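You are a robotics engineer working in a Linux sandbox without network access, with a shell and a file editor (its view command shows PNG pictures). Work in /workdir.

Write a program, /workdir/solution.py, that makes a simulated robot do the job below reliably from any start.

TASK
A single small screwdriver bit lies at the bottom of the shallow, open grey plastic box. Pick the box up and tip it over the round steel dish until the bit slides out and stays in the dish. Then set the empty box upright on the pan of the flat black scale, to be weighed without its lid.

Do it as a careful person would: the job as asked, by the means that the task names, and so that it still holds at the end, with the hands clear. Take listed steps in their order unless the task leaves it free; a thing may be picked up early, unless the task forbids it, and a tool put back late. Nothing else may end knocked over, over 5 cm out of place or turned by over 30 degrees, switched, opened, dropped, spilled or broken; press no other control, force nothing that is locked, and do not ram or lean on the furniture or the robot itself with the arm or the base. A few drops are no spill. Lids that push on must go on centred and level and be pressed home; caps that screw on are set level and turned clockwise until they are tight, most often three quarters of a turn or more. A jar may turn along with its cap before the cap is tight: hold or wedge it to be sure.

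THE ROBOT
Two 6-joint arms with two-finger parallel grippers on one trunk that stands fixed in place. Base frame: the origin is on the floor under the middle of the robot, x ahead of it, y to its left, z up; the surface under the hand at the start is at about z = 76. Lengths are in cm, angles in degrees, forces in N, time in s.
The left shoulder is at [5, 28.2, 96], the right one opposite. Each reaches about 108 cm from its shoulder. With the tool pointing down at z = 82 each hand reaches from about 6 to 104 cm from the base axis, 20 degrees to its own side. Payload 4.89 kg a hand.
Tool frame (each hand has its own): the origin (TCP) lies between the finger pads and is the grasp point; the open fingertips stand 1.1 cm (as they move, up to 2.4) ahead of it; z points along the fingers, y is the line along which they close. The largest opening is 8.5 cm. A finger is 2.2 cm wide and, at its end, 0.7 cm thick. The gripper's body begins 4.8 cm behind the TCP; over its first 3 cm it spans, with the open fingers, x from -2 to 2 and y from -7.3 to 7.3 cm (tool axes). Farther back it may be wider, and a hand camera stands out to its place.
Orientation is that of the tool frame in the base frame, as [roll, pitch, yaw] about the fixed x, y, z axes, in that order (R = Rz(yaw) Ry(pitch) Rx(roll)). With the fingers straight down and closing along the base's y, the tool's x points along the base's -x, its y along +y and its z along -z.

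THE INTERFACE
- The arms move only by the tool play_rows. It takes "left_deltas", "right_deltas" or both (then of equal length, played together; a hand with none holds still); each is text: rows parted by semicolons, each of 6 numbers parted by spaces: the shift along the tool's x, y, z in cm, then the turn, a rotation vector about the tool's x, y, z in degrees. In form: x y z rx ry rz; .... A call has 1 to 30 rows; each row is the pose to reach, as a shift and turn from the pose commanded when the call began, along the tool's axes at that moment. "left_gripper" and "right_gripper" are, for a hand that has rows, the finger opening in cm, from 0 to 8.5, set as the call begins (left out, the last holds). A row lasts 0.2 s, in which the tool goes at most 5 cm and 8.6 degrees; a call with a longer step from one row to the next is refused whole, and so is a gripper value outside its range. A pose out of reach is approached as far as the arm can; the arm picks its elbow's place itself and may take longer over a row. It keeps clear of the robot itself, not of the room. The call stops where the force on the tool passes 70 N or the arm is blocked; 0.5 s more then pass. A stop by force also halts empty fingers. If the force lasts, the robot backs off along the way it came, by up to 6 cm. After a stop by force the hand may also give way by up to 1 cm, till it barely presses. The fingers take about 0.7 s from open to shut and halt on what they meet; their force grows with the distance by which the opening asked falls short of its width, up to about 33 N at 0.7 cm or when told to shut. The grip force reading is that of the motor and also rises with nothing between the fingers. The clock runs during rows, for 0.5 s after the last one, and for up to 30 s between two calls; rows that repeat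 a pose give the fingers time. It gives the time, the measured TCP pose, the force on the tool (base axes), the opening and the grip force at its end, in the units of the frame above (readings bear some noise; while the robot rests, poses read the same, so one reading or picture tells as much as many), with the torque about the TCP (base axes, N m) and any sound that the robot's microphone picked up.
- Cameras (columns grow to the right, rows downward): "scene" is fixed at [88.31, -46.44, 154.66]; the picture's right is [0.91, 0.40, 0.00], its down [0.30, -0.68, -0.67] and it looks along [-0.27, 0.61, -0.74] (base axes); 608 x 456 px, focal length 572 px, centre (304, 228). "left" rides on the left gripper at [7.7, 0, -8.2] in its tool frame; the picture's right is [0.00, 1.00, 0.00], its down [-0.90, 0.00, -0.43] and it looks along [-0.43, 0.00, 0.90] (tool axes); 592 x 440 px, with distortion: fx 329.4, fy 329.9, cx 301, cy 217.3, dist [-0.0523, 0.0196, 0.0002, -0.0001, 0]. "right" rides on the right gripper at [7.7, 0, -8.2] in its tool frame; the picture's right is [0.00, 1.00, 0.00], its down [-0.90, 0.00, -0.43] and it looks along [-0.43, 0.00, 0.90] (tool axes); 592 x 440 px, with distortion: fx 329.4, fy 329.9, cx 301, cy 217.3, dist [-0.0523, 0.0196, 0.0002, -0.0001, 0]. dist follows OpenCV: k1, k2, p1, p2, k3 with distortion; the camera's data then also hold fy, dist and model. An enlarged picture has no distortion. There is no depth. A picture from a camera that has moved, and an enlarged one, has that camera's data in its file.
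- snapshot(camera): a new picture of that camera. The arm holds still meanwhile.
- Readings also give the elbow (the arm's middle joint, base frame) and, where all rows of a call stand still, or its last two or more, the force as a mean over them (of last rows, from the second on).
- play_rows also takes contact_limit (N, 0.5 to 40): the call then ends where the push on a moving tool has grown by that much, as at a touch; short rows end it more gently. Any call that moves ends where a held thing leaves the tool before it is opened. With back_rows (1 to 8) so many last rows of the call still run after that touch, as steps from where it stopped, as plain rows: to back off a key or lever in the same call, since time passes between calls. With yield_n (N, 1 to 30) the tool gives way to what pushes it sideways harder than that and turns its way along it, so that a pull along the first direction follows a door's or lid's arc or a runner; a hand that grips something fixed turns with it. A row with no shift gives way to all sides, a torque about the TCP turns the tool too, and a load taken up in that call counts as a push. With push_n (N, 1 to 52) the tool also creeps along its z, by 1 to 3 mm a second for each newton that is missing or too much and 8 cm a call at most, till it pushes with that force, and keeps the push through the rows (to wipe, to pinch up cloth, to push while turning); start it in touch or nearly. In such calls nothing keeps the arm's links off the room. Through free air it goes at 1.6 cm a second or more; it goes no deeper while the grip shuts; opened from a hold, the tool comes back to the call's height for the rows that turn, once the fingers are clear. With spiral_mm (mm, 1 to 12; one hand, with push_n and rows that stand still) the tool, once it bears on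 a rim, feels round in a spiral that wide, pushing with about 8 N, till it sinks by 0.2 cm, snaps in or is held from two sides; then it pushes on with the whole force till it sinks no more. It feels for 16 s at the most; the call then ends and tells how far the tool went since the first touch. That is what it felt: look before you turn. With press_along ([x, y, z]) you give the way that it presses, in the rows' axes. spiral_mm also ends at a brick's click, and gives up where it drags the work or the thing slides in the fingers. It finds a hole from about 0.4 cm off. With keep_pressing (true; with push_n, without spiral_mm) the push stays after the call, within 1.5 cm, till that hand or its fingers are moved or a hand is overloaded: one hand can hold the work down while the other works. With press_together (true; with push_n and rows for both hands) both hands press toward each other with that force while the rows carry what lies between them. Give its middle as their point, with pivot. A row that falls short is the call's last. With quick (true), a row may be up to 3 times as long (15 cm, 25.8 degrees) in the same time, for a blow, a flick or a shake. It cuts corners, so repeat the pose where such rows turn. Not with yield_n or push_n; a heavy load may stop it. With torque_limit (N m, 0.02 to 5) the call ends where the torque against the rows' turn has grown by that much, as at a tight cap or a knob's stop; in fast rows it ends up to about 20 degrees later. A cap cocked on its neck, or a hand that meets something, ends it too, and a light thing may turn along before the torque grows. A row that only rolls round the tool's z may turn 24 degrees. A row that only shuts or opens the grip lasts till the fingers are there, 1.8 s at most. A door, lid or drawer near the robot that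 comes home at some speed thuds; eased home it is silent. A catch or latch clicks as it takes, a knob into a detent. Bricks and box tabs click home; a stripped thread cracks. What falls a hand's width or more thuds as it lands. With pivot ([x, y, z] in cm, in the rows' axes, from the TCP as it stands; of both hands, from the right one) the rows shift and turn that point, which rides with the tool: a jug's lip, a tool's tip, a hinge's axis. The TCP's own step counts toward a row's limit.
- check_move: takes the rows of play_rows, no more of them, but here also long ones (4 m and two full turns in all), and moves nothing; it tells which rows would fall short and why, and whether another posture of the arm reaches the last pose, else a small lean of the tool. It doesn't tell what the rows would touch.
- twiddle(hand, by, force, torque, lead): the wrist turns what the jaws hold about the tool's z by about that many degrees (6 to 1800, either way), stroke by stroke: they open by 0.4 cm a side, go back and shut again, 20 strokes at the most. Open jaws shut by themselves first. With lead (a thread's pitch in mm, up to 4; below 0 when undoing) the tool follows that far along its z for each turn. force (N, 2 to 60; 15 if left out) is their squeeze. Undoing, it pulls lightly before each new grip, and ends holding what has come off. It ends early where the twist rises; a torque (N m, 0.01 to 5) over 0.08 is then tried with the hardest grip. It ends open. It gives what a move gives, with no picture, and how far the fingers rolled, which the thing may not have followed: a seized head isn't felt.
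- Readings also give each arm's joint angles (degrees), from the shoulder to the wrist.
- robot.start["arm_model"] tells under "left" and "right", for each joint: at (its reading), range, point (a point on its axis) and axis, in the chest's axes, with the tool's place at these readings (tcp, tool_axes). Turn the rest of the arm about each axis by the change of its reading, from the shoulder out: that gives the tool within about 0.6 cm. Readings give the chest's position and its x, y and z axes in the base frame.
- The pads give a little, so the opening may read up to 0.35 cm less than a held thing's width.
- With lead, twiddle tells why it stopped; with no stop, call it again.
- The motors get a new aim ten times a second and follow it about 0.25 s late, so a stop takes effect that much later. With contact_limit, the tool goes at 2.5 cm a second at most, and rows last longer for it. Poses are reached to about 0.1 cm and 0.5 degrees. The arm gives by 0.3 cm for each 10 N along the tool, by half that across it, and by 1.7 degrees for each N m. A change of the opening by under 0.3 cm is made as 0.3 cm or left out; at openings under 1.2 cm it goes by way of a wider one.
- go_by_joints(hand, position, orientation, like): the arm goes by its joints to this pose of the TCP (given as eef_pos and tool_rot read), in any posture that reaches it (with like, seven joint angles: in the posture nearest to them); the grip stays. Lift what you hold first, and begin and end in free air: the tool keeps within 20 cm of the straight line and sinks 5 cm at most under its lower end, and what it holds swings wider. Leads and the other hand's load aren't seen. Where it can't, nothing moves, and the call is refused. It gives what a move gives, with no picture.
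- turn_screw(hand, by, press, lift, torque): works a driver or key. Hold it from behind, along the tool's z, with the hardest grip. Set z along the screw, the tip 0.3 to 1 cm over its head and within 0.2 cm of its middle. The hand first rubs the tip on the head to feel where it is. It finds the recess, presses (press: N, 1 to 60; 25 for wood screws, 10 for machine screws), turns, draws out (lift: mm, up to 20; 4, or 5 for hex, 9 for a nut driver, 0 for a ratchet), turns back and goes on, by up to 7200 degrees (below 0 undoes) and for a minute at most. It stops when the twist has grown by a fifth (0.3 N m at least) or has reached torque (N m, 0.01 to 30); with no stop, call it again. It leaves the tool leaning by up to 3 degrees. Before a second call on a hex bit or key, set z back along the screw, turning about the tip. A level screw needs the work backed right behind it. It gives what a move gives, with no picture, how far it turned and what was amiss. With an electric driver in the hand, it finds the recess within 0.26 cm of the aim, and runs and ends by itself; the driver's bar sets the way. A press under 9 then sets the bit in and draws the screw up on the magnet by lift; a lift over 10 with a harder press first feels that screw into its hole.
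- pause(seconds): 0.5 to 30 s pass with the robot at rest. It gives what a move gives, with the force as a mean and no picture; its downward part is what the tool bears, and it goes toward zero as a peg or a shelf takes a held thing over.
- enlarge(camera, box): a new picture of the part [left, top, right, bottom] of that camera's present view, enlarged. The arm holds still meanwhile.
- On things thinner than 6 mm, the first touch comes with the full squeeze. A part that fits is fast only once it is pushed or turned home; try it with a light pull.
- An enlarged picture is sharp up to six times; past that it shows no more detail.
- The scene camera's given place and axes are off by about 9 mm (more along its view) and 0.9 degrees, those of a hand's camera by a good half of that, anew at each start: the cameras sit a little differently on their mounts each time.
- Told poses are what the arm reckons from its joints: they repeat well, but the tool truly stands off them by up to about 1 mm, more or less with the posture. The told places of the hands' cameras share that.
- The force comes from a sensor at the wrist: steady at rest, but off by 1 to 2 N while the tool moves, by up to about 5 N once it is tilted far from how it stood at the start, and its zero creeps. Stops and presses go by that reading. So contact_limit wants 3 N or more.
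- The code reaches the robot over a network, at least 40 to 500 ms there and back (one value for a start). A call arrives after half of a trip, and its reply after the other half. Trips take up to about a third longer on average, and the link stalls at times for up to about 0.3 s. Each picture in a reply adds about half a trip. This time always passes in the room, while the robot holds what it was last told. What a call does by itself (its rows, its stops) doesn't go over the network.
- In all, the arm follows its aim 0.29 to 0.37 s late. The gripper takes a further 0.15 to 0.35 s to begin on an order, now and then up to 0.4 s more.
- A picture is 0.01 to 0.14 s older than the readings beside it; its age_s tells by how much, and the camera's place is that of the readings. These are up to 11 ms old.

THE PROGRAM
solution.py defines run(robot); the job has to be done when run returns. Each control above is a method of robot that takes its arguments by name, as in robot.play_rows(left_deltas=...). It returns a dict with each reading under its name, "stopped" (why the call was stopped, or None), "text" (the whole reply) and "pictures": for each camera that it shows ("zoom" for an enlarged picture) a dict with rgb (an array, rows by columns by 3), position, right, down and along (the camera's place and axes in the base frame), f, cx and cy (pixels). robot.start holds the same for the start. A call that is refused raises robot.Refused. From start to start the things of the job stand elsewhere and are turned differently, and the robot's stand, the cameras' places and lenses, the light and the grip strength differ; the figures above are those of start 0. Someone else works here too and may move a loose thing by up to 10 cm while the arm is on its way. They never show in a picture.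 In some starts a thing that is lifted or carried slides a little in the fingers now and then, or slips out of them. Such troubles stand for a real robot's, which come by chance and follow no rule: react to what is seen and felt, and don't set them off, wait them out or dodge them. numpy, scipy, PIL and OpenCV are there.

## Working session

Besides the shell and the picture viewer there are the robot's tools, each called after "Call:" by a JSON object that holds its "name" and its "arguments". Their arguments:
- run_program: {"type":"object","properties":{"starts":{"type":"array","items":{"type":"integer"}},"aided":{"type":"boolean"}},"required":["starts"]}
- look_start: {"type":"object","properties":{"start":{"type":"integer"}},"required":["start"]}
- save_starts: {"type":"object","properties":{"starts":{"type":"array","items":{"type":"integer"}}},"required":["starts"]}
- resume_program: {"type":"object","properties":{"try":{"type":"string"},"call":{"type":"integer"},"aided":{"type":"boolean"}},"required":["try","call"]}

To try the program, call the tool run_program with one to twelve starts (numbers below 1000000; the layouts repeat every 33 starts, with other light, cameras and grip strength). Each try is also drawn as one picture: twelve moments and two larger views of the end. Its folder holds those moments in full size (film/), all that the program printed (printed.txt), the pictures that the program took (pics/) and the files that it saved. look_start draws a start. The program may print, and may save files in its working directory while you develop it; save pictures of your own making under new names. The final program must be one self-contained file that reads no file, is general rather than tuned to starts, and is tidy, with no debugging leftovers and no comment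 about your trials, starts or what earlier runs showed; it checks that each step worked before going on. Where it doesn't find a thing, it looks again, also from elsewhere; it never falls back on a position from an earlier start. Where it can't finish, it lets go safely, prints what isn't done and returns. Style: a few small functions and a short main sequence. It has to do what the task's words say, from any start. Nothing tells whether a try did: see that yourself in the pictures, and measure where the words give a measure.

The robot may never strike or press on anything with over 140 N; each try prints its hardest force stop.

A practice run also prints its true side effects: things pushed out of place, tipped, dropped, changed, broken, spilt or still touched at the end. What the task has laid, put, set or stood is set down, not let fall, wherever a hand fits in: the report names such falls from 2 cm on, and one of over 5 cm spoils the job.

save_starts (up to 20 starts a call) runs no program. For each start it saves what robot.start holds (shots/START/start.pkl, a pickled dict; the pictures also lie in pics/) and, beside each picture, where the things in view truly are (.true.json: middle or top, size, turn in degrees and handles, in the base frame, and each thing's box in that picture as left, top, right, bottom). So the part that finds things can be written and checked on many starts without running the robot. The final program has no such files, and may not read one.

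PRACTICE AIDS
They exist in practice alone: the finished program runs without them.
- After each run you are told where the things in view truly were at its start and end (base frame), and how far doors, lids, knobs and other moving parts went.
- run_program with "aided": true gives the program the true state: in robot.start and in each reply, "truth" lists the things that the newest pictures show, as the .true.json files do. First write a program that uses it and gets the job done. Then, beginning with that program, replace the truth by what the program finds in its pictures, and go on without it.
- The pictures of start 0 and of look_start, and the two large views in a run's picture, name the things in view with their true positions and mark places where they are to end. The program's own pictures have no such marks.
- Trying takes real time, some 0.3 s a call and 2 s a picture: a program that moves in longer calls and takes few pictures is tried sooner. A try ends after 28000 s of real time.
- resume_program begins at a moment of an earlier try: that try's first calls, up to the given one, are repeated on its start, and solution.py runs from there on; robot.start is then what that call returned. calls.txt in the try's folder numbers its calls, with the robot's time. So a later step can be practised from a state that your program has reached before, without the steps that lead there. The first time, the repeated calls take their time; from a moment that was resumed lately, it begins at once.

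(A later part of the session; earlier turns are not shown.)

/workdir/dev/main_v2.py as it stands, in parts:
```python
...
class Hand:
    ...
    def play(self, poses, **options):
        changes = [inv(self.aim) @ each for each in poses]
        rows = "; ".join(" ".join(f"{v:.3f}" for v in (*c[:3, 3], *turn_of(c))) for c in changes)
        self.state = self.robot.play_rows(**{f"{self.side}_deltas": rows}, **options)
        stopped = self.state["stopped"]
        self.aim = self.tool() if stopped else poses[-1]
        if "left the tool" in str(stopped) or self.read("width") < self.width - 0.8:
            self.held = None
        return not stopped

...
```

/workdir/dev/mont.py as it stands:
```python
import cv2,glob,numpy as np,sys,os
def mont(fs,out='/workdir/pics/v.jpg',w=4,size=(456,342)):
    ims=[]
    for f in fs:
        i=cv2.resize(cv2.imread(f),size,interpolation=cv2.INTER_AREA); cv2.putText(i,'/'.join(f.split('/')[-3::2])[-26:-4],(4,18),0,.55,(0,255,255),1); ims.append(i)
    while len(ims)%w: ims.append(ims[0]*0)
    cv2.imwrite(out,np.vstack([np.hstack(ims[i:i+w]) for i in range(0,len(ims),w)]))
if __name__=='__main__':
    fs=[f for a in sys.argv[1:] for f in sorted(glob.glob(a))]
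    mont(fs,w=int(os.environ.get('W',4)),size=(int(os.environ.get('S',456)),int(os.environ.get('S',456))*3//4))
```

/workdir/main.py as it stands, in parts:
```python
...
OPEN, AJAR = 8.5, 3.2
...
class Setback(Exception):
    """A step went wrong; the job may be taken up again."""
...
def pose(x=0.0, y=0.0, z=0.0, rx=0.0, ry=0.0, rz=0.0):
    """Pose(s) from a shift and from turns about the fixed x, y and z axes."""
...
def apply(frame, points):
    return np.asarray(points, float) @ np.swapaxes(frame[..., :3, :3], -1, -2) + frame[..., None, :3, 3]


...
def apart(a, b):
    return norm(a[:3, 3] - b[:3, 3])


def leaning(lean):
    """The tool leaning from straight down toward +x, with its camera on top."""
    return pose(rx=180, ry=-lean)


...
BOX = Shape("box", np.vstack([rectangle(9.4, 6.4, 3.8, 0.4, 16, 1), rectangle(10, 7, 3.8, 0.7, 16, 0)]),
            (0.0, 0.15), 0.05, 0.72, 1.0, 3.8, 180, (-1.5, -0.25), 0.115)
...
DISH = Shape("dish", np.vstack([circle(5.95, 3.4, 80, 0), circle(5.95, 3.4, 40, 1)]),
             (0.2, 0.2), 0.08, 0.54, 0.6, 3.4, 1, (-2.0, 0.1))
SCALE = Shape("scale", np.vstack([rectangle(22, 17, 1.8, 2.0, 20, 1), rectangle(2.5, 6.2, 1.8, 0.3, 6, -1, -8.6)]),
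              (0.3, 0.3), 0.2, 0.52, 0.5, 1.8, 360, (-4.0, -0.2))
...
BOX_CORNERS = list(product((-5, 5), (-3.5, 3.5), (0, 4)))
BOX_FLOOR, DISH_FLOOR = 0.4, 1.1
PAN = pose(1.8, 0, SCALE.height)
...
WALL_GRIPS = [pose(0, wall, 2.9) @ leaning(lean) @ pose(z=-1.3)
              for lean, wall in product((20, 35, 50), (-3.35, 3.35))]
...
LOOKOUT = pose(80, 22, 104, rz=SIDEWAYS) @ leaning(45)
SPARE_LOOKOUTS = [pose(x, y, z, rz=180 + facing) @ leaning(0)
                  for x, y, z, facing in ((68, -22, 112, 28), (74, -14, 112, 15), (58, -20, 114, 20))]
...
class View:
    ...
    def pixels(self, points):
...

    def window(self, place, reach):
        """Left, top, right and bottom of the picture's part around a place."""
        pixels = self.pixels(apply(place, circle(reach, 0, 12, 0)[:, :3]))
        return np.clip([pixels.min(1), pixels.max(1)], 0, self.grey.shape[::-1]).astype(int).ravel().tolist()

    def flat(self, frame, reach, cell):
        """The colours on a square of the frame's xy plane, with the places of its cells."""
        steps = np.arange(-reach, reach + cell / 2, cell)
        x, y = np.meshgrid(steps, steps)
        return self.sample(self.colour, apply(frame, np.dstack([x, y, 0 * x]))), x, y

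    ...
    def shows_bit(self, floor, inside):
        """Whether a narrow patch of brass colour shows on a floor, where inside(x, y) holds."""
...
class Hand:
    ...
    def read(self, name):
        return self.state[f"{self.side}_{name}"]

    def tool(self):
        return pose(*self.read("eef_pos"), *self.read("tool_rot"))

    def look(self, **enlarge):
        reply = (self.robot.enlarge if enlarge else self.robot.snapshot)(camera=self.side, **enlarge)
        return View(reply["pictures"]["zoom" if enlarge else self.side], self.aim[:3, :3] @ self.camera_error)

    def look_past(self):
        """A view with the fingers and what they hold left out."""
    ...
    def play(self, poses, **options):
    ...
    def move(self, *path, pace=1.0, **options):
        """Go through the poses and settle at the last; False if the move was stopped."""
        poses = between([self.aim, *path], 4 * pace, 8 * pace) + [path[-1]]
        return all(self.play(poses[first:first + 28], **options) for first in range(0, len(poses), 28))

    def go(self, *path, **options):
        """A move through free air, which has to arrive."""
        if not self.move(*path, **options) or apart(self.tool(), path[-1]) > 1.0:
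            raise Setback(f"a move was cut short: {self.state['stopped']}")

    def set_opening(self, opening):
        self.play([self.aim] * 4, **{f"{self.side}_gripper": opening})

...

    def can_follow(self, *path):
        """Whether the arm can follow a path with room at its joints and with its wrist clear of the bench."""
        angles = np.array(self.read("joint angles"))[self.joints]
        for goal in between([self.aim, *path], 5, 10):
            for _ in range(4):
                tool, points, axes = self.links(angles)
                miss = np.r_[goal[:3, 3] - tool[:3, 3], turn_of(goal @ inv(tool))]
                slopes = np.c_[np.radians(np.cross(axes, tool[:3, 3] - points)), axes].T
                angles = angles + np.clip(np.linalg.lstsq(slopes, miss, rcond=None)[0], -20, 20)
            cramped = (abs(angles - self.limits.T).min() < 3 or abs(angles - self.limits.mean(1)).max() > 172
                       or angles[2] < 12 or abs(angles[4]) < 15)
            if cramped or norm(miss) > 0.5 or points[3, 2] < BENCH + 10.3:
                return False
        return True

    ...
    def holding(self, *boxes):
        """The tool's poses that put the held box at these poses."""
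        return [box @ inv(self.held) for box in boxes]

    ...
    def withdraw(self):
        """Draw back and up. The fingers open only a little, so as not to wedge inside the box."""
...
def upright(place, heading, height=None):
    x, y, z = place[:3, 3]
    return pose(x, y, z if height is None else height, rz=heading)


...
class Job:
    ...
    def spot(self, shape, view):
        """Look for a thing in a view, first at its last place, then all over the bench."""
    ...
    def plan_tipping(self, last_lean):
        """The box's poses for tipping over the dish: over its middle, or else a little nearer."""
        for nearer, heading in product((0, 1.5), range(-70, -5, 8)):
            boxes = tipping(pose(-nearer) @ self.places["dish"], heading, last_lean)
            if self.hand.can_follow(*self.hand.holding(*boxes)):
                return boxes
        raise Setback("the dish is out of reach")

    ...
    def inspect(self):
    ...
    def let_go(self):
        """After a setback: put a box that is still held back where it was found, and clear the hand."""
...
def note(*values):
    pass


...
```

```bash
cd /workdir && python3 - <<'E'
s=open('main.py').read()
def rep(a,b):
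    global s
    assert s.count(a)==1,(a,s.count(a))
    s=s.replace(a,b)
rep("def can_follow(self, *path):","def can_follow(self, *path, least_bend=12):")
rep("angles[2] < 12","angles[2] < least_bend")
rep('''over its middle, or else a little nearer."""
        for nearer, heading in product((0, 1.5), range(-70, -5, 8)):''','''over its middle, or at a stretch a little nearer."""
        for (nearer, bend), heading in product(((0, 22), (1.5, 12)), range(-70, -5, 8)):''')
rep("self.hand.can_follow(*self.hand.holding(*boxes)):","self.hand.can_follow(*self.hand.holding(*boxes), least_bend=bend):")
open('main.py','w').write(s)
E
sed -n '/^class Hand/,$p' main.py
```

```text
class Hand:
    """One arm with its gripper and camera; `held` is the pose of the box in the tool's frame."""

    def __init__(self, robot, side):
        self.robot, self.side, self.state = robot, side, robot.start
        self.aim = self.rest = self.tool()
        model = robot.start["arm_model"][side]
        self.joints = np.flatnonzero(norm(model["axis"], axis=1))
        self.zero, self.limits, self.axes, self.points = (
            np.array(model[key], float)[self.joints] for key in ("at", "range", "axis", "point"))
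        self.points += robot.start["chest position"]
        self.held, self.width = None, 0.0
        start_view = View(robot.start["pictures"][side], 0.0)
        score, pads = start_view.refine(PADS, self.rest, (0.5, 0.5, 0.7, 0, 0, 0), 3000)
        self.camera_error = -(inv(self.rest) @ pads)[:3, 3] * (score > PADS.sure)
        note("calibrate", side, score, self.camera_error)

    def read(self, name):
        return self.state[f"{self.side}_{name}"]

    def tool(self):
        return pose(*self.read("eef_pos"), *self.read("tool_rot"))

    def look(self, **enlarge):
        reply = (self.robot.enlarge if enlarge else self.robot.snapshot)(camera=self.side, **enlarge)
        return View(reply["pictures"]["zoom" if enlarge else self.side], self.aim[:3, :3] @ self.camera_error)

    def look_past(self):
        """A view with the fingers and what they hold left out."""
        view, half = self.look(), self.read("width") / 2
        for s in (-1, 1):
            view.hide(apply(self.aim, [(x, s * y, z) for x in (-1.2, 1.2) for y, z in
                                       ((half - 0.1, 1.6), (half + 0.9, 1.6), (half - 0.1, -4), (7.5, -4))]))
        if self.held is not None:
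            view.hide(apply(self.box(), np.multiply(BOX_CORNERS, 1.05)))
        return view

    def play(self, poses, **options):
        changes = [inv(self.aim) @ each for each in poses]
        rows = "; ".join(" ".join(f"{v:.3f}" for v in (*c[:3, 3], *turn_of(c))) for c in changes)
        self.state = self.robot.play_rows(**{f"{self.side}_deltas": rows}, **options)
        stopped = self.state["stopped"]
        self.aim = self.tool() if stopped or apart(self.tool(), poses[-1]) > 0.5 else poses[-1]
        if "left the tool" in str(stopped) or self.read("width") < self.width - 0.8:
            self.held = None
        return not stopped

    def move(self, *path, pace=1.0, **options):
        """Go through the poses and settle at the last; False if the move was stopped."""
        poses = between([self.aim, *path], 4 * pace, 8 * pace) + [path[-1]]
        return all(self.play(poses[first:first + 28], **options) for first in range(0, len(poses), 28))

    def go(self, *path, **options):
        """A move through free air, which has to arrive."""
        if not self.move(*path, **options) or apart(self.tool(), path[-1]) > 1.0:
            raise Setback(f"a move was cut short: {self.state['stopped']}")

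    def set_opening(self, opening):
        self.play([self.aim] * 4, **{f"{self.side}_gripper": opening})

    def links(self, angles):
        """The tool's pose and each joint's point and axis at these joint angles."""
        frame, points, axes = np.eye(4), [], []
        for point, axis, angle in zip(self.points, self.axes, angles - self.zero):
            points.append(apply(frame, [point])[0])
            axes.append(frame[:3, :3] @ axis)
            frame = frame @ screw(axis * angle, point) @ pose(*-point)
        return frame @ self.rest, np.array(points), np.array(axes)

    def can_follow(self, *path, least_bend=12):
        """Whether the arm can follow a path with room at its joints and with its wrist clear of the bench."""
        angles = np.array(self.read("joint angles"))[self.joints]
        for goal in between([self.aim, *path], 5, 10):
            for _ in range(4):
                tool, points, axes = self.links(angles)
                miss = np.r_[goal[:3, 3] - tool[:3, 3], turn_of(goal @ inv(tool))]
                slopes = np.c_[np.radians(np.cross(axes, tool[:3, 3] - points)), axes].T
                angles = angles + np.clip(np.linalg.lstsq(slopes, miss, rcond=None)[0], -20, 20)
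            cramped = (abs(angles - self.limits.T).min() < 3 or abs(angles - self.limits.mean(1)).max() > 172
                       or angles[2] < least_bend or abs(angles[4]) < 15)
            if cramped or norm(miss) > 0.5 or points[3, 2] < BENCH + 10.3:
                return False
        return True

    def box(self):
        """The pose of the held box."""
        return self.aim @ self.held

    def holding(self, *boxes):
        """The tool's poses that put the held box at these poses."""
        return [box @ inv(self.held) for box in boxes]

    def take(self, box, hold, opening):
        """Slide the open fingers in to a hold on the box and shut them."""
        if not self.move(box @ hold, pace=0.35, contact_limit=6, **{f"{self.side}_gripper": opening}):
            raise Setback("the fingers met something")
        self.set_opening(0)
        self.held, self.width = inv(hold), self.read("width")

    def lower(self, box):
        """Lower the held box until it bears on what is under it, and let go."""
        self.move(*self.holding(pose(z=-1.0) @ box), pace=0.07, contact_limit=4)
        note("touch", self.state["stopped"] is not None, self.held is not None and (self.aim @ self.held)[:3, 3])
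        self.withdraw()

    def withdraw(self):
        """Draw back and up. The fingers open only a little, so as not to wedge inside the box."""
        self.held = None
        self.set_opening(min(self.read("width") + 2.5, OPEN))
        back = self.aim @ pose(z=-6)
        above = pose(z=max(0, BENCH + 22 - back[2, 3])) @ back
        self.move(back, above, above @ pose(rz=-90 * (above[2, 0] < -0.5)), pace=0.7)


def upright(place, heading, height=None):
    x, y, z = place[:3, 3]
    return pose(x, y, z if height is None else height, rz=heading)


def hoisted(box, height=TRAVEL_HEIGHT):
    """The box's pose, shifted up or down until its lowest corner is at a height."""
    return pose(z=height - apply(box, BOX_CORNERS)[:, 2].min()) @ box


def carrying(box, goal):
    """The box's poses on its way up and across to above a goal."""
    return [hoisted(each) for each in [box] + between([box, goal], 8, 16)]


def tipping(dish, heading, last_lean):
    """The box's poses as it rolls over, with its pouring corner just above the middle of the dish."""
    poses = []
    for roll in (0, 30, 50, 70, 90, 110, 130, 150, 170):
        lean = np.interp(roll, (0, 140), (GRIP_LEAN, last_lean))
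        box = pose(rz=heading) @ leaning(lean) @ pose(rz=roll) @ inv(GRIP)
        x, y, _ = dish[:3, 3] - apply(box, [(4.6, -3.0, 6.0)])[0]
        lowest = np.interp(roll, (50, 130), (TRAVEL_HEIGHT, BENCH + DISH.height + 1.1 + (last_lean - 70) / 3))
        poses.append(hoisted(pose(x, y) @ box, lowest))
    return poses


# ---------------------------------------------------------------- the job

class Job:
    def __init__(self, robot):
        self.hand, self.eye = Hand(robot, "left"), Hand(robot, "right")
        self.places = {}
        self.home = None
        self.emptied = False

    def spot(self, shape, view):
        """Look for a thing in a view, first at its last place, then all over the bench."""
        last = self.places.get(shape.name)
        fits = [view.search(shape, WORK_AREA, 27)]
        if last is not None:
            fits.append(view.refine(shape, last, (0.6, 0.6, 0, 0, 0, 2)))
        score, place = best_of(fits)
        if shape is BOX:
            place = place @ pose(rz=180 * (place[:3, 0] @ (LOOKOUT if last is None else last)[:3, 0] < 0))
            if score < BOX.sure or not self.lies_well(place):
                tilted_score, tilted = view.refine(BOX, place, (1.0, 1.0, 1.5, 12, 12, 5), 6000)
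                note("free", tilted_score, tilted[:3, 3], turn_of(inv(place) @ tilted))
                score, place = best_of([(score, place), (tilted_score - 0.08, tilted)])
        note("spot", shape.name, [round(float(f[0]), 2) for f in fits], place[:3, 3], heading_of(place))
        if score >= shape.sure:
            self.places[shape.name] = place
        return score >= shape.sure

    def locate(self, shape):
        """Where a thing is now. If the left camera does not show it, the right one looks from elsewhere."""
        found = self.spot(shape, self.hand.look_past())
        for lookout in SPARE_LOOKOUTS:
            if not found:
                self.eye.move(lookout)
                found = self.spot(shape, self.eye.look_past())
                self.eye.move(self.eye.rest)
        if not found:
            raise Setback(f"the {shape.name} was not found")
        return self.places[shape.name]

    def confirm_box(self, tolerance):
        """The box's pose by a new look, which has to agree with the last."""
        last = self.places["box"]
        if apart(self.locate(BOX), last) > tolerance:
            raise Setback("the box has moved")
        return self.places["box"]

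    def survey(self):
        self.hand.go(LOOKOUT, left_gripper=OPEN)
        self.places.pop("box", None)
        for shape in (DISH, SCALE, BOX):
            self.locate(shape)
        if self.home is None:
            self.home = upright(self.places["box"], SIDEWAYS, BENCH)

    def lies_well(self, box):
        """Whether a box stands level, square and free, so that it can be gripped from its end."""
        return (box[2, 2] > 0.995 and abs(heading_of(box) - SIDEWAYS) < 12
                and (self.home is None or apart(box, self.home) < 4.5) and apart(box, self.places["dish"]) > 11.8)

    def set_straight(self):
        """Lift the box by a wall, away from the dish, and stand it where it was first found."""
        hand, box = self.hand, self.places["box"]
        holds = [hold for hold in WALL_GRIPS if hand.can_follow(box @ hold @ pose(z=-10), box @ hold)]
        if not holds:
            raise Setback("the box is out of reach")
        hold = max(holds, key=lambda hold: min(apart(box @ hold, self.places["dish"]), 9.5))
        hand.go(box @ hold @ pose(z=-10))
        hand.take(self.confirm_box(3.0), hold, AJAR)
        hand.lower(self.carry(self.home, [SIDEWAYS]))

    def check_grip(self):
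        """Measure how the box sits in the fingers; returns how far it is from the intended hold."""
        hand = self.hand
        if hand.held is None:
            raise Setback("the box slipped out")
        view, expected = hand.look(), hand.box()
        score, seen = view.refine(HELD_BOX, expected, (1.0, 0.1, 1.3, 0, 0, 0), 3000)
        note("grip", score, (GRIP @ inv(hand.aim) @ seen)[:3, 3], turn_of(GRIP @ inv(hand.aim) @ seen), hand.read("width"))
        if score < HELD_BOX.sure or not 6.4 < hand.read("width") < 7.5:
            raise Setback("the box does not sit right in the fingers")
        hand.held = inv(hand.aim) @ seen
        return norm((GRIP @ hand.held)[:3, 3])

    def demand_grip(self):
        if self.check_grip() > 1.4:
            raise Setback("the box slid in the fingers")

    def pick_up(self):
        hand, box = self.hand, self.places["box"]
        for standoff in (pose(-3, 0, 15) @ GRIP, GRIP @ pose(z=-7)):
            hand.go(box @ standoff)
            box = self.confirm_box(2.0)
        hand.take(box, GRIP, OPEN)
        self.demand_grip()
        for height in (box[2, 3] + 2.0, TRAVEL_HEIGHT):
            hand.go(*hand.holding(upright(box, heading_of(box), height)), pace=0.6)
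            self.demand_grip()

    def carry(self, place, headings):
        """Carry the box to above a place, at the first heading that the arm can manage; returns its pose there."""
        hand = self.hand
        for heading in headings:
            goal = upright(place, heading)
            path = hand.holding(*carrying(hand.box(), goal))
            if hand.can_follow(*path, *hand.holding(goal)):
                hand.go(*path, pace=0.8)
                return goal
        raise Setback("the place for the box is out of reach")

    def plan_tipping(self, last_lean):
        """The box's poses for tipping over the dish: over its middle, or at a stretch a little nearer."""
        for (nearer, bend), heading in product(((0, 22), (1.5, 12)), range(-70, -5, 8)):
            boxes = tipping(pose(-nearer) @ self.places["dish"], heading, last_lean)
            if self.hand.can_follow(*self.hand.holding(*boxes), least_bend=bend):
                return boxes
        raise Setback("the dish is out of reach")

    def arrive_over_dish(self, last_lean):
        """Bring the box over the dish, following it if it is moved; returns the poses for tipping."""
        for _ in range(3):
            dish, boxes = self.places["dish"], self.plan_tipping(last_lean)
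            self.hand.go(*self.hand.holding(*boxes[:2]), pace=0.9)
            self.demand_grip()
            if apart(self.locate(DISH), dish) < 1.5:
                return [pose(*(self.places["dish"] - dish)[:3, 3]) @ box for box in boxes]
        raise Setback("the dish keeps moving")

    def pour(self):
        hand = self.hand
        for last_lean in (70, 75, 80):
            boxes = self.arrive_over_dish(last_lean)
            hand.go(*hand.holding(*boxes[2:], *boxes[-1:] * 3), pace=0.65)
            hand.go(*hand.holding(*boxes[-2::-1]))
            self.check_grip()
            floor = hand.box() @ pose(z=BOX_FLOOR)
            if not hand.look().shows_bit(floor, lambda x, y: (abs(x) < 4.4) & (abs(y) < 2.9)):
                self.emptied = True
                return
        raise Setback("the bit stays in the box")

    def weigh(self):
        for _ in range(3):
            pan = self.places["scale"] @ PAN
            box = self.carry(pan, range(SIDEWAYS, -40, 10))
            self.check_grip()
            if apart(self.locate(SCALE) @ PAN, pan) < 1.2:
                self.places["box"] = box
                return self.hand.lower(box)
        raise Setback("the scale keeps moving")

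    def inspect(self):
        box, pan = self.locate(BOX), self.locate(SCALE) @ PAN
        note("off the pan's middle", apart(box, pan))
        if abs(apply(inv(pan) @ box, BOX_CORNERS)[:, :2]).max() > 7.0:
            raise Setback("the box is not on the pan")
        floor = self.locate(DISH) @ pose(z=DISH_FLOOR)
        view = self.hand.look(box=self.hand.look().window(floor, 9))
        if not view.shows_bit(floor, lambda x, y: np.hypot(x, y) < 4.5):
            print("Not done: the box is empty and on the scale, but the bit is not seen in the dish.")

    def let_go(self):
        """After a setback: put a box that is still held back where it was found, and clear the hand."""
        hand = self.hand
        try:
            if hand.held is not None and apart(hoisted(hand.box(), BENCH), self.places["box"]) > 2.5:
                self.carry(self.home, [SIDEWAYS])
        except Setback as setback:
            print(f"Setback: {setback}.")
        if hand.held is None:
            hand.withdraw()
        else:
            hand.lower(hoisted(hand.box(), BENCH))


def note(*values):
    pass


def run(robot):
    job = Job(robot)
    for _ in range(ATTEMPTS):
        try:
            job.survey()
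            if not job.lies_well(job.places["box"]):
                job.set_straight()
                continue
            job.pick_up()
            if not job.emptied:
                job.pour()
            job.weigh()
            job.inspect()
            return
        except (Setback, robot.Refused) as setback:
            print(f"Setback: {setback}.")
            job.let_go()
    print("Not done: the box is not on the scale" + ("." if job.emptied else ", and the bit is not tipped out."))
```

```bash
cd /workdir && python3 - <<'E'
s=open('main.py').read()
def rep(a,b):
    global s
    assert s.count(a)==1,(a,s.count(a))
    s=s.replace(a,b)
rep("self.aim = self.tool() if stopped or apart(self.tool(), poses[-1]) > 0.5 else poses[-1]","self.aim = self.tool() if stopped else poses[-1]")
a=s.index("    def locate(self"); b=s.index("    def confirm_box")
s=s[:a]+'''    def sees(self, test):
        """Whether the left camera shows something, or else the right one from some other place."""
        seen = test(self.hand)
        for lookout in SPARE_LOOKOUTS:
            if not seen:
                self.eye.move(lookout)
                seen = test(self.eye)
                self.eye.move(self.eye.rest)
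        return seen

    def locate(self, shape):
        if not self.sees(lambda hand: self.spot(shape, hand.look_past())):
            raise Setback(f"the {shape.name} was not found")
        return self.places[shape.name]

'''+s[b:]
a=s.index("    def window(self"); b=s.index("    def flat(self")
s=s[:a]+'''    def window(self, place, half=90):
        """Left, top, right and bottom of the picture's part around a place."""
        middle = np.clip(self.pixels(place[:3, 3]), half, np.subtract(self.grey.shape[::-1], half))
        return np.r_[middle - half, middle + half].astype(int).tolist()

'''+s[b:]
a=s.index("    def inspect(self"); b=s.index("    def let_go(self")
s=s[:a]+'''    def check_box_on_pan(self):
        box = inv(self.locate(SCALE) @ PAN) @ self.locate(BOX)
        note("off the pan's middle", box[:3, 3])
        if box[2, 2] < 0.98 or abs(apply(box, BOX_CORNERS)[:, :2]).max() > 7.0:
            raise Setback("the box does not stand on the pan")

    def bit_in_dish(self):
        floor = self.locate(DISH) @ pose(z=DISH_FLOOR)
        return self.sees(lambda hand: hand.look(box=hand.look().window(floor))
                         .shows_bit(floor, lambda x, y: np.hypot(x, y) < 4.5))

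'''+s[b:]
rep('''            job.inspect()
            return
''','''            job.check_box_on_pan()
            if not job.bit_in_dish():
                print("Not done: the box is empty and on the scale, but the bit is not seen in the dish.")
            return
''')
open('main.py','w').write(s)
E
cat > dev/stage_empty.py <<'E'


# ---- staging: no pouring, so the dish stays empty; and what an unreachable pose does
def _pour(self):
    self.emptied = True
    h = self.hand
    self.hand.look().shows_bit(h.box() @ pose(z=BOX_FLOOR), lambda x, y: (abs(x) < 4.4) & (abs(y) < 2.9))
    e = self.eye
    if not hasattr(self, 'did'):
        self.did = 1
        e.move(pose(35, -25, 15) @ e.rest); note('FAR', e.aim[:3, 3], e.tool()[:3, 3], e.state['stopped'], e.state['text'][:300])
        e.move(e.rest); note('BACK', e.aim[:3, 3], e.tool()[:3, 3]); e.aim = e.tool(); e.move(e.rest)
Job.pour = _pour
E
cat main.py dev/wrap.py dev/stage_empty.py > solution.py
```

```text
(no output)
```

Call:
{"name": "run_program", "arguments": {"starts": [3,5], "aided": true}}

```text
start 3: the program ran to its end; ended at 58 s after 42 calls; force stops 0; side effects: none; picture: runs/015_start3/film.png
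truly, at the start (base frame, cm): grey project box middle [73.0, -14.0, 78.0], turned -90.0 degrees; steel parts dish middle [90.0, -10.0, 77.7], turned -90.0 degrees; parts scale pan top [79.8, 4.5, 77.8], turned -90.0 degrees; screen cleaner bottle trigger middle [44.0, -12.9, 94.0], turned to -0.0 degrees (shut 0.0, open 20.0); lid middle [45.0, -3.0, 88.7], turned -90.0 degrees; screen cleaner bottle middle [44.0, -16.0, 87.2], turned -90.0 degrees; rinsing glass middle [48.0, 7.0, 80.6], turned -90.0 degrees; usb stick middle [70.0, -39.0, 76.4], turned -60.0 degrees; project box lid middle [50.0, -50.0, 76.5], turned -90.0 degrees; fan rotor middle [72.0, -28.0, 77.4], turned to -0.0 degrees (shut 0.0, open 360.0); computer fan middle [72.2, -28.0, 77.3], turned -100.0 degrees; alcohol bottle middle [45.0, -3.0, 82.6], turned -90.0 degrees; soldering station plug middle [77.0, -57.0, 79.3], turned 0.0 degrees; parts scale tare button middle [69.4, -1.0, 77.9], slid to -0.0 (shut 0.0, open 0.2)
truly, at the end (base frame, cm): grey project box middle [79.9, 5.1, 79.8], turned -89.0 degrees; steel parts dish middle [90.0, -10.0, 77.7], turned -90.0 degrees; parts scale pan top [79.8, 4.5, 77.8], turned -90.0 degrees; screwdriver bit middle [79.9, 5.2, 78.5], turned -89.0 degrees; parts scale middle [78.0, 4.5, 76.9], turned -90.0 degrees; parts scale tare button middle [69.4, -1.0, 77.9], slid to -0.0 (shut 0.0, open 0.2); marker pen middle [95.0, 4.0, 76.9], turned -80.0 degrees; top left parts cabinet drawer middle [111.3, 6.5, 100.8], slid to 0.0 (shut 0.0, open 12.5); second left parts cabinet drawer middle [111.3, 6.5, 93.5], slid to 0.0 (shut 0.0, open 12.5); screen cleaner bottle trigger middle [44.0, -12.9, 94.0], turned to -0.0 degrees (shut 0.0, open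 20.0); third left parts cabinet drawer middle [111.3, 6.5, 86.2], slid to 0.0 (shut 0.0, open 12.5); top second parts cabinet drawer middle [111.3, -3.2, 100.8], slid to 0.0 (shut 0.0, open 12.5); second second parts cabinet drawer middle [111.3, -3.2, 93.5], slid to 0.0 (shut 0.0, open 12.5); third second parts cabinet drawer middle [111.3, -3.2, 86.2], slid to 0.0 (shut 0.0, open 12.5); bottom left parts cabinet drawer middle [111.3, 6.5, 78.9], slid to 0.0 (shut 0.0, open 12.5); rinsing glass middle [48.0, 7.0, 80.6], turned -90.0 degrees
truly, parts that move: screen cleaner bottle trigger turns from 0 (shut) to 20 (open) degrees: -0 at the start, -0 to -0 on the way, -0 at the end; fan rotor turns from 0 (shut) to 360 (open) degrees: -0 at the start, -0 to -0 on the way, -0 at the end; parts scale tare button slides from 0 (shut) to 2 (open) mm: -0 at the start, -0 to -0 on the way, -0 at the end; top left parts cabinet drawer slides from 0 (shut) to 125 (open) mm: 0 at the start, 0 to 0 on the way, 0 at the end; second left parts cabinet drawer slides from 0 (shut) to 125 (open) mm: 0 at the start, 0 to 0 on the way, 0 at the end; third left parts cabinet drawer slides from 0 (shut) to 125 (open) mm: 0 at the start, 0 to 0 on the way, 0 at the end; top white drawer unit drawer slides from 0 (shut) to 475 (open) mm: 0 at the start, 0 to 0 on the way, 0 at the end; top second parts cabinet drawer slides from 0 (shut) to 125 (open) mm: 0 at the start, 0 to 0 on the way, 0 at the end
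Not done: the box is empty and on the scale, but the bit is not seen in the dish.

start 5: the program ran to its end; ended at 85 s after 58 calls; force stops 0; side effects: none; picture: runs/015_start5/film.png
truly, at the start (base frame, cm): grey project box middle [83.0, -4.0, 78.0], turned -90.0 degrees; steel parts dish middle [100.0, 0.0, 77.7], turned -90.0 degrees; parts scale pan top [89.8, 14.5, 77.8], turned -90.0 degrees; screen cleaner bottle trigger middle [54.0, -2.9, 94.0], turned to -0.0 degrees (shut 0.0, open 20.0); screen cleaner bottle middle [54.0, -6.0, 87.2], turned -90.0 degrees; lid middle [55.0, 7.0, 88.7], turned -90.0 degrees; rinsing glass middle [58.0, 17.0, 80.6], turned -90.0 degrees; alcohol bottle middle [55.0, 7.0, 82.6], turned -90.0 degrees; project box lid middle [60.0, -40.0, 76.5], turned -90.0 degrees
truly, at the end (base frame, cm): grey project box middle [89.6, 14.8, 79.8], turned -90.0 degrees; steel parts dish middle [100.0, 0.0, 77.7], turned -90.0 degrees; parts scale pan top [89.8, 14.5, 77.8], turned -90.0 degrees; screwdriver bit middle [89.6, 14.9, 78.5], turned -90.0 degrees; parts scale middle [88.0, 14.5, 76.9], turned -90.0 degrees; screen cleaner bottle trigger middle [54.0, -2.9, 94.0], turned to -0.0 degrees (shut 0.0, open 20.0); parts scale tare button middle [79.4, 9.0, 77.9], slid to -0.0 (shut 0.0, open 0.2); marker pen middle [105.0, 14.0, 76.9], turned -80.0 degrees; screen cleaner bottle middle [54.0, -6.0, 87.2], turned -90.0 degrees; top left parts cabinet drawer middle [121.3, 16.5, 100.8], slid to 0.0 (shut 0.0, open 12.5); second left parts cabinet drawer middle [121.3, 16.5, 93.5], slid to 0.0 (shut 0.0, open 12.5); lid middle [55.0, 7.0, 88.7], turned -90.0 degrees; third left parts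 cabinet drawer middle [121.3, 16.5, 86.2], slid to 0.0 (shut 0.0, open 12.5); top second parts cabinet drawer middle [121.3, 6.8, 100.8], slid to 0.0 (shut 0.0, open 12.5); second second parts cabinet drawer middle [121.3, 6.8, 93.5], slid to 0.0 (shut 0.0, open 12.5); third second parts cabinet drawer middle [121.3, 6.8, 86.2], slid to 0.0 (shut 0.0, open 12.5)
truly, parts that move: screen cleaner bottle trigger turns from 0 (shut) to 20 (open) degrees: -0 at the start, -0 to -0 on the way, -0 at the end; parts scale tare button slides from 0 (shut) to 2 (open) mm: -0 at the start, -0 to -0 on the way, -0 at the end; top left parts cabinet drawer slides from 0 (shut) to 125 (open) mm: 0 at the start, 0 to 0 on the way, 0 at the end; second left parts cabinet drawer slides from 0 (shut) to 125 (open) mm: 0 at the start, 0 to 0 on the way, 0 at the end; top second parts cabinet drawer slides from 0 (shut) to 125 (open) mm: 0 at the start, 0 to 0 on the way, 0 at the end; fan rotor turns from 0 (shut) to 360 (open) degrees: -0 at the start, -0 to -0 on the way, -0 at the end; bottom left parts cabinet drawer slides from 0 (shut) to 125 (open) mm: 0 at the start, 0 to 0 on the way, 0 at the end; bottom second parts cabinet drawer slides from 0 (shut) to 125 (open) mm: 0 at the start, 0 to 0 on the way, 0 at the end
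Setback: the box slid in the fingers.
Not done: the box is empty and on the scale, but the bit is not seen in the dish.
```

```bash
cd /workdir && grep -a -A3 "^FAR" runs/015_start3/trace.txt | cut -c1-420; grep -a "^BACK" runs/015_start3/trace.txt; grep -a "^bit\|^off" runs/015_start*/trace.txt; grep -a -B8 -A6 "stopped" runs/015_start5/trace.txt | head -24| cut -c1-120; W=4 S=400 python3 dev/mont.py 'runs/015_start*/pics/*zoom.png'
```

```text
FAR [ 92.47 -61.75 128.95] [ 79.93 -52.87 123.43] None clock: 22.6
left_eef_pos: [73.06, -11.62, 84.95]
left_tool_rot: [179.9, -52.0, -91.4]
left_wrist_force: [1.0, 0.9, -3.1]
BACK [ 57.47 -36.75 113.95] [ 45.01 -27.86 108.19]
runs/015_start3/trace.txt:bit 0.13
runs/015_start3/trace.txt:off the pan's middle [-0.07  0.3   0.  ]
runs/015_start3/trace.txt:bit 0.04
runs/015_start3/trace.txt:bit 0.02
runs/015_start3/trace.txt:bit 0.02
runs/015_start3/trace.txt:bit 0.04
runs/015_start5/trace.txt:bit 0.12
runs/015_start5/trace.txt:off the pan's middle [-0.18 -0.06  0.  ]
runs/015_start5/trace.txt:bit 0.03
runs/015_start5/trace.txt:bit 0.02
runs/015_start5/trace.txt:bit 0.02
runs/015_start5/trace.txt:bit 0.03
spot scale [0.82] [87.8  14.48 76.  ] 0.66
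spot box [0.9] [83.15 -4.45 76.  ] -90.36
spot box [0.94, 0.93] [83.06 -4.25 76.  ] -89.99
spot box [0.92, 0.92] [82.97 -4.3  76.  ] -89.13
   TRUE held [-0.04 -0.04  0.  ] 0
grip 0.76 [ 0.27 -0.06 -0.11] [-0. -0.  0.] 7.03
   TRUE held [-0.04 -0.03 -2.12] 0
grip 0.8 [ 0.31 -0.01 -2.21] [-0. -0. -0.] 7.0
   stopped: stopped in row 3 (left hand): the force on the tool changed by as much as was asked; the c
touch True [83.02 -4.35 75.91]
spot dish [0.7, 0.7] [ 1.0006e+02 -7.0000e-02  7.6000e+01] 2.02
spot scale [0.82, 0.82] [87.81 14.47 76.  ] 0.66
spot box [0.89] [83.2  -4.43 76.  ] -89.61
spot box [0.93, 0.93] [83.08 -4.32 76.  ] -89.38
spot box [0.9, 0.9] [83.13 -4.28 76.  ] -89.4
--
left_width: 7.0
left_finger_force: 24.0
left_joint angles: [8.2, 58.8, 0.0, 62.2, 131.9, 38.8, 103.9]
left_elbow: [41.92, 36.1, 117.99]
right_eef
BACK [ 53.98 -15.13 113.03] [ 44.71  -8.54 108.94]
grip 0.82 [ 0.21  0.03 -0.17] [ 0. -0.  0.] 7.0
spot scale [0.75, 0.75] [87.9 14.3 76. ] 0.46
```

View /workdir/pics/v.jpg

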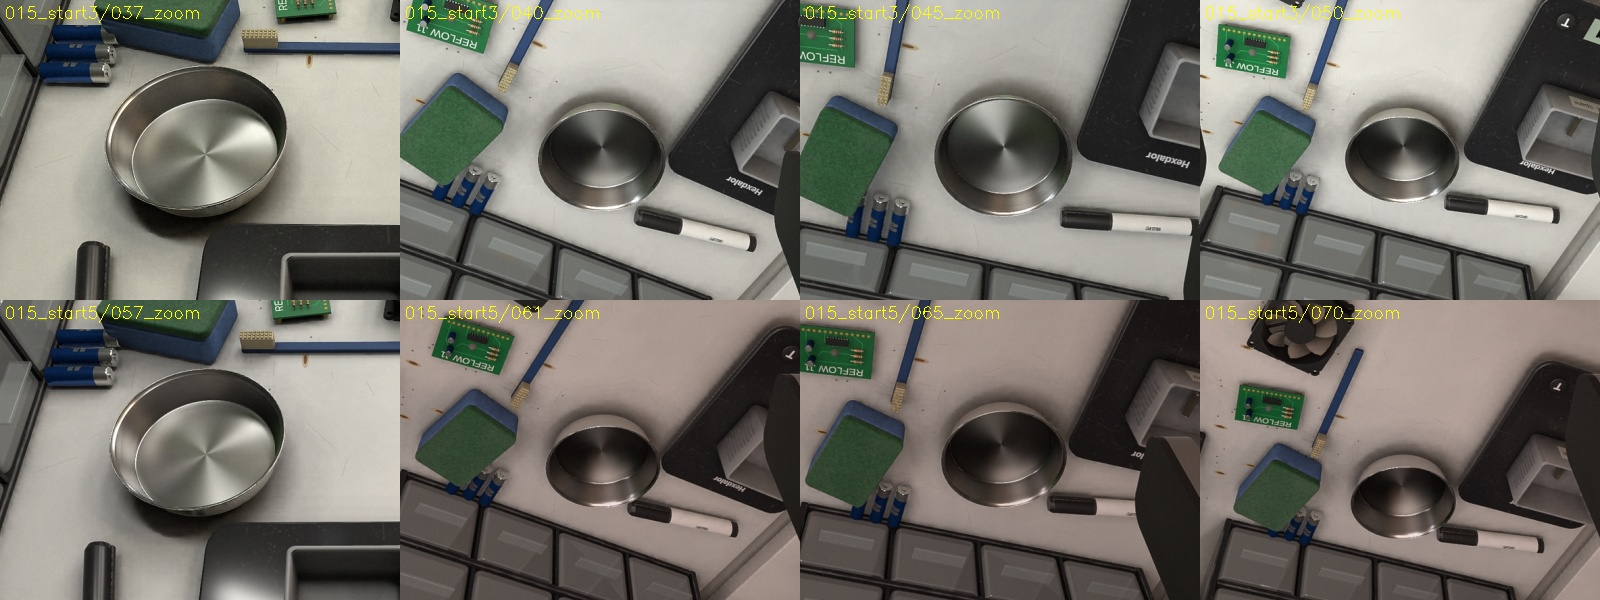

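```bash
cd /workdir && python3 - <<'E'
s=open('main.py').read()
def rep(a,b):
    global s
    assert s.count(a)==1,(a,s.count(a))
    s=s.replace(a,b)
rep('''        return all(self.play(poses[first:first + 28], **options) for first in range(0, len(poses), 28))
''','''        unhindered = all(self.play(poses[first:first + 28], **options) for first in range(0, len(poses), 28))
        note("residual", apart(self.tool(), self.aim)) if apart(self.tool(), self.aim) > 0.15 else 0
        if apart(self.tool(), self.aim) > 0.4:
            self.aim = self.tool()
        return unhindered
''')
open('main.py','w').write(s)
E
cat > dev/stage_move.py <<'E'


# ---- staging: the robot itself displaces a thing, after which the job goes on with its old beliefs
import os as _os, copy as _copy
_rng = np.random.default_rng(int.from_bytes(_os.urandom(4), 'little'))
_what = [WHAT]
_survey = Job.survey
def _drag(hand, grip, shift, opening):
    hand.go(grip @ pose(z=-10), left_gripper=opening); hand.move(grip, pace=.35, contact_limit=8); hand.set_opening(0)
    g = hand.aim; up = pose(z=.4)
    hand.move(up @ g, up @ shift(g), shift(g), pace=.3); hand.held = None; hand.withdraw(); hand.go(LOOKOUT, left_gripper=OPEN)
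def _survey2(self):
    _survey(self)
    if not _what: return
    what, hand = _what.pop(), self.hand
    if what == 'any': what = _rng.choice(['box', 'dish', 'scale'])
    if what == 'box':
        b = self.places['box']; d = (_rng.uniform(-10, -3), _rng.uniform(-3, 3)); a = _rng.uniform(-20, 20)
        _drag(hand, b @ WALL_GRIPS[2], lambda g: pose(*d) @ b @ pose(rz=a) @ inv(b) @ g, AJAR); note('   STAGED box', np.array(d), a)
    if what == 'dish':
        d = (_rng.uniform(3, 5), _rng.uniform(-1, 2))
        _drag(hand, upright(self.places['dish'], -80) @ pose(0, -5.85, 3.9) @ leaning(35), lambda g: pose(*d) @ g, AJAR); note('   STAGED dish', np.array(d))
    if what == 'scale':
        d = _rng.uniform(5, 9); g = upright(self.places['scale'], -90) @ pose(-3, 12.4, 3.0) @ leaning(15)
        hand.go(g @ pose(z=-10), left_gripper=0); hand.move(g, pose(-d - .7) @ g, pose(-d + .5) @ g, pace=.3); hand.withdraw(); hand.go(LOOKOUT, left_gripper=OPEN); note('   STAGED scale', d)
Job.survey = _survey2
E
(cat main.py dev/wrap.py; sed "s/WHAT/'any'/" dev/stage_move.py) > solution.py
```

```text
(no output)
```

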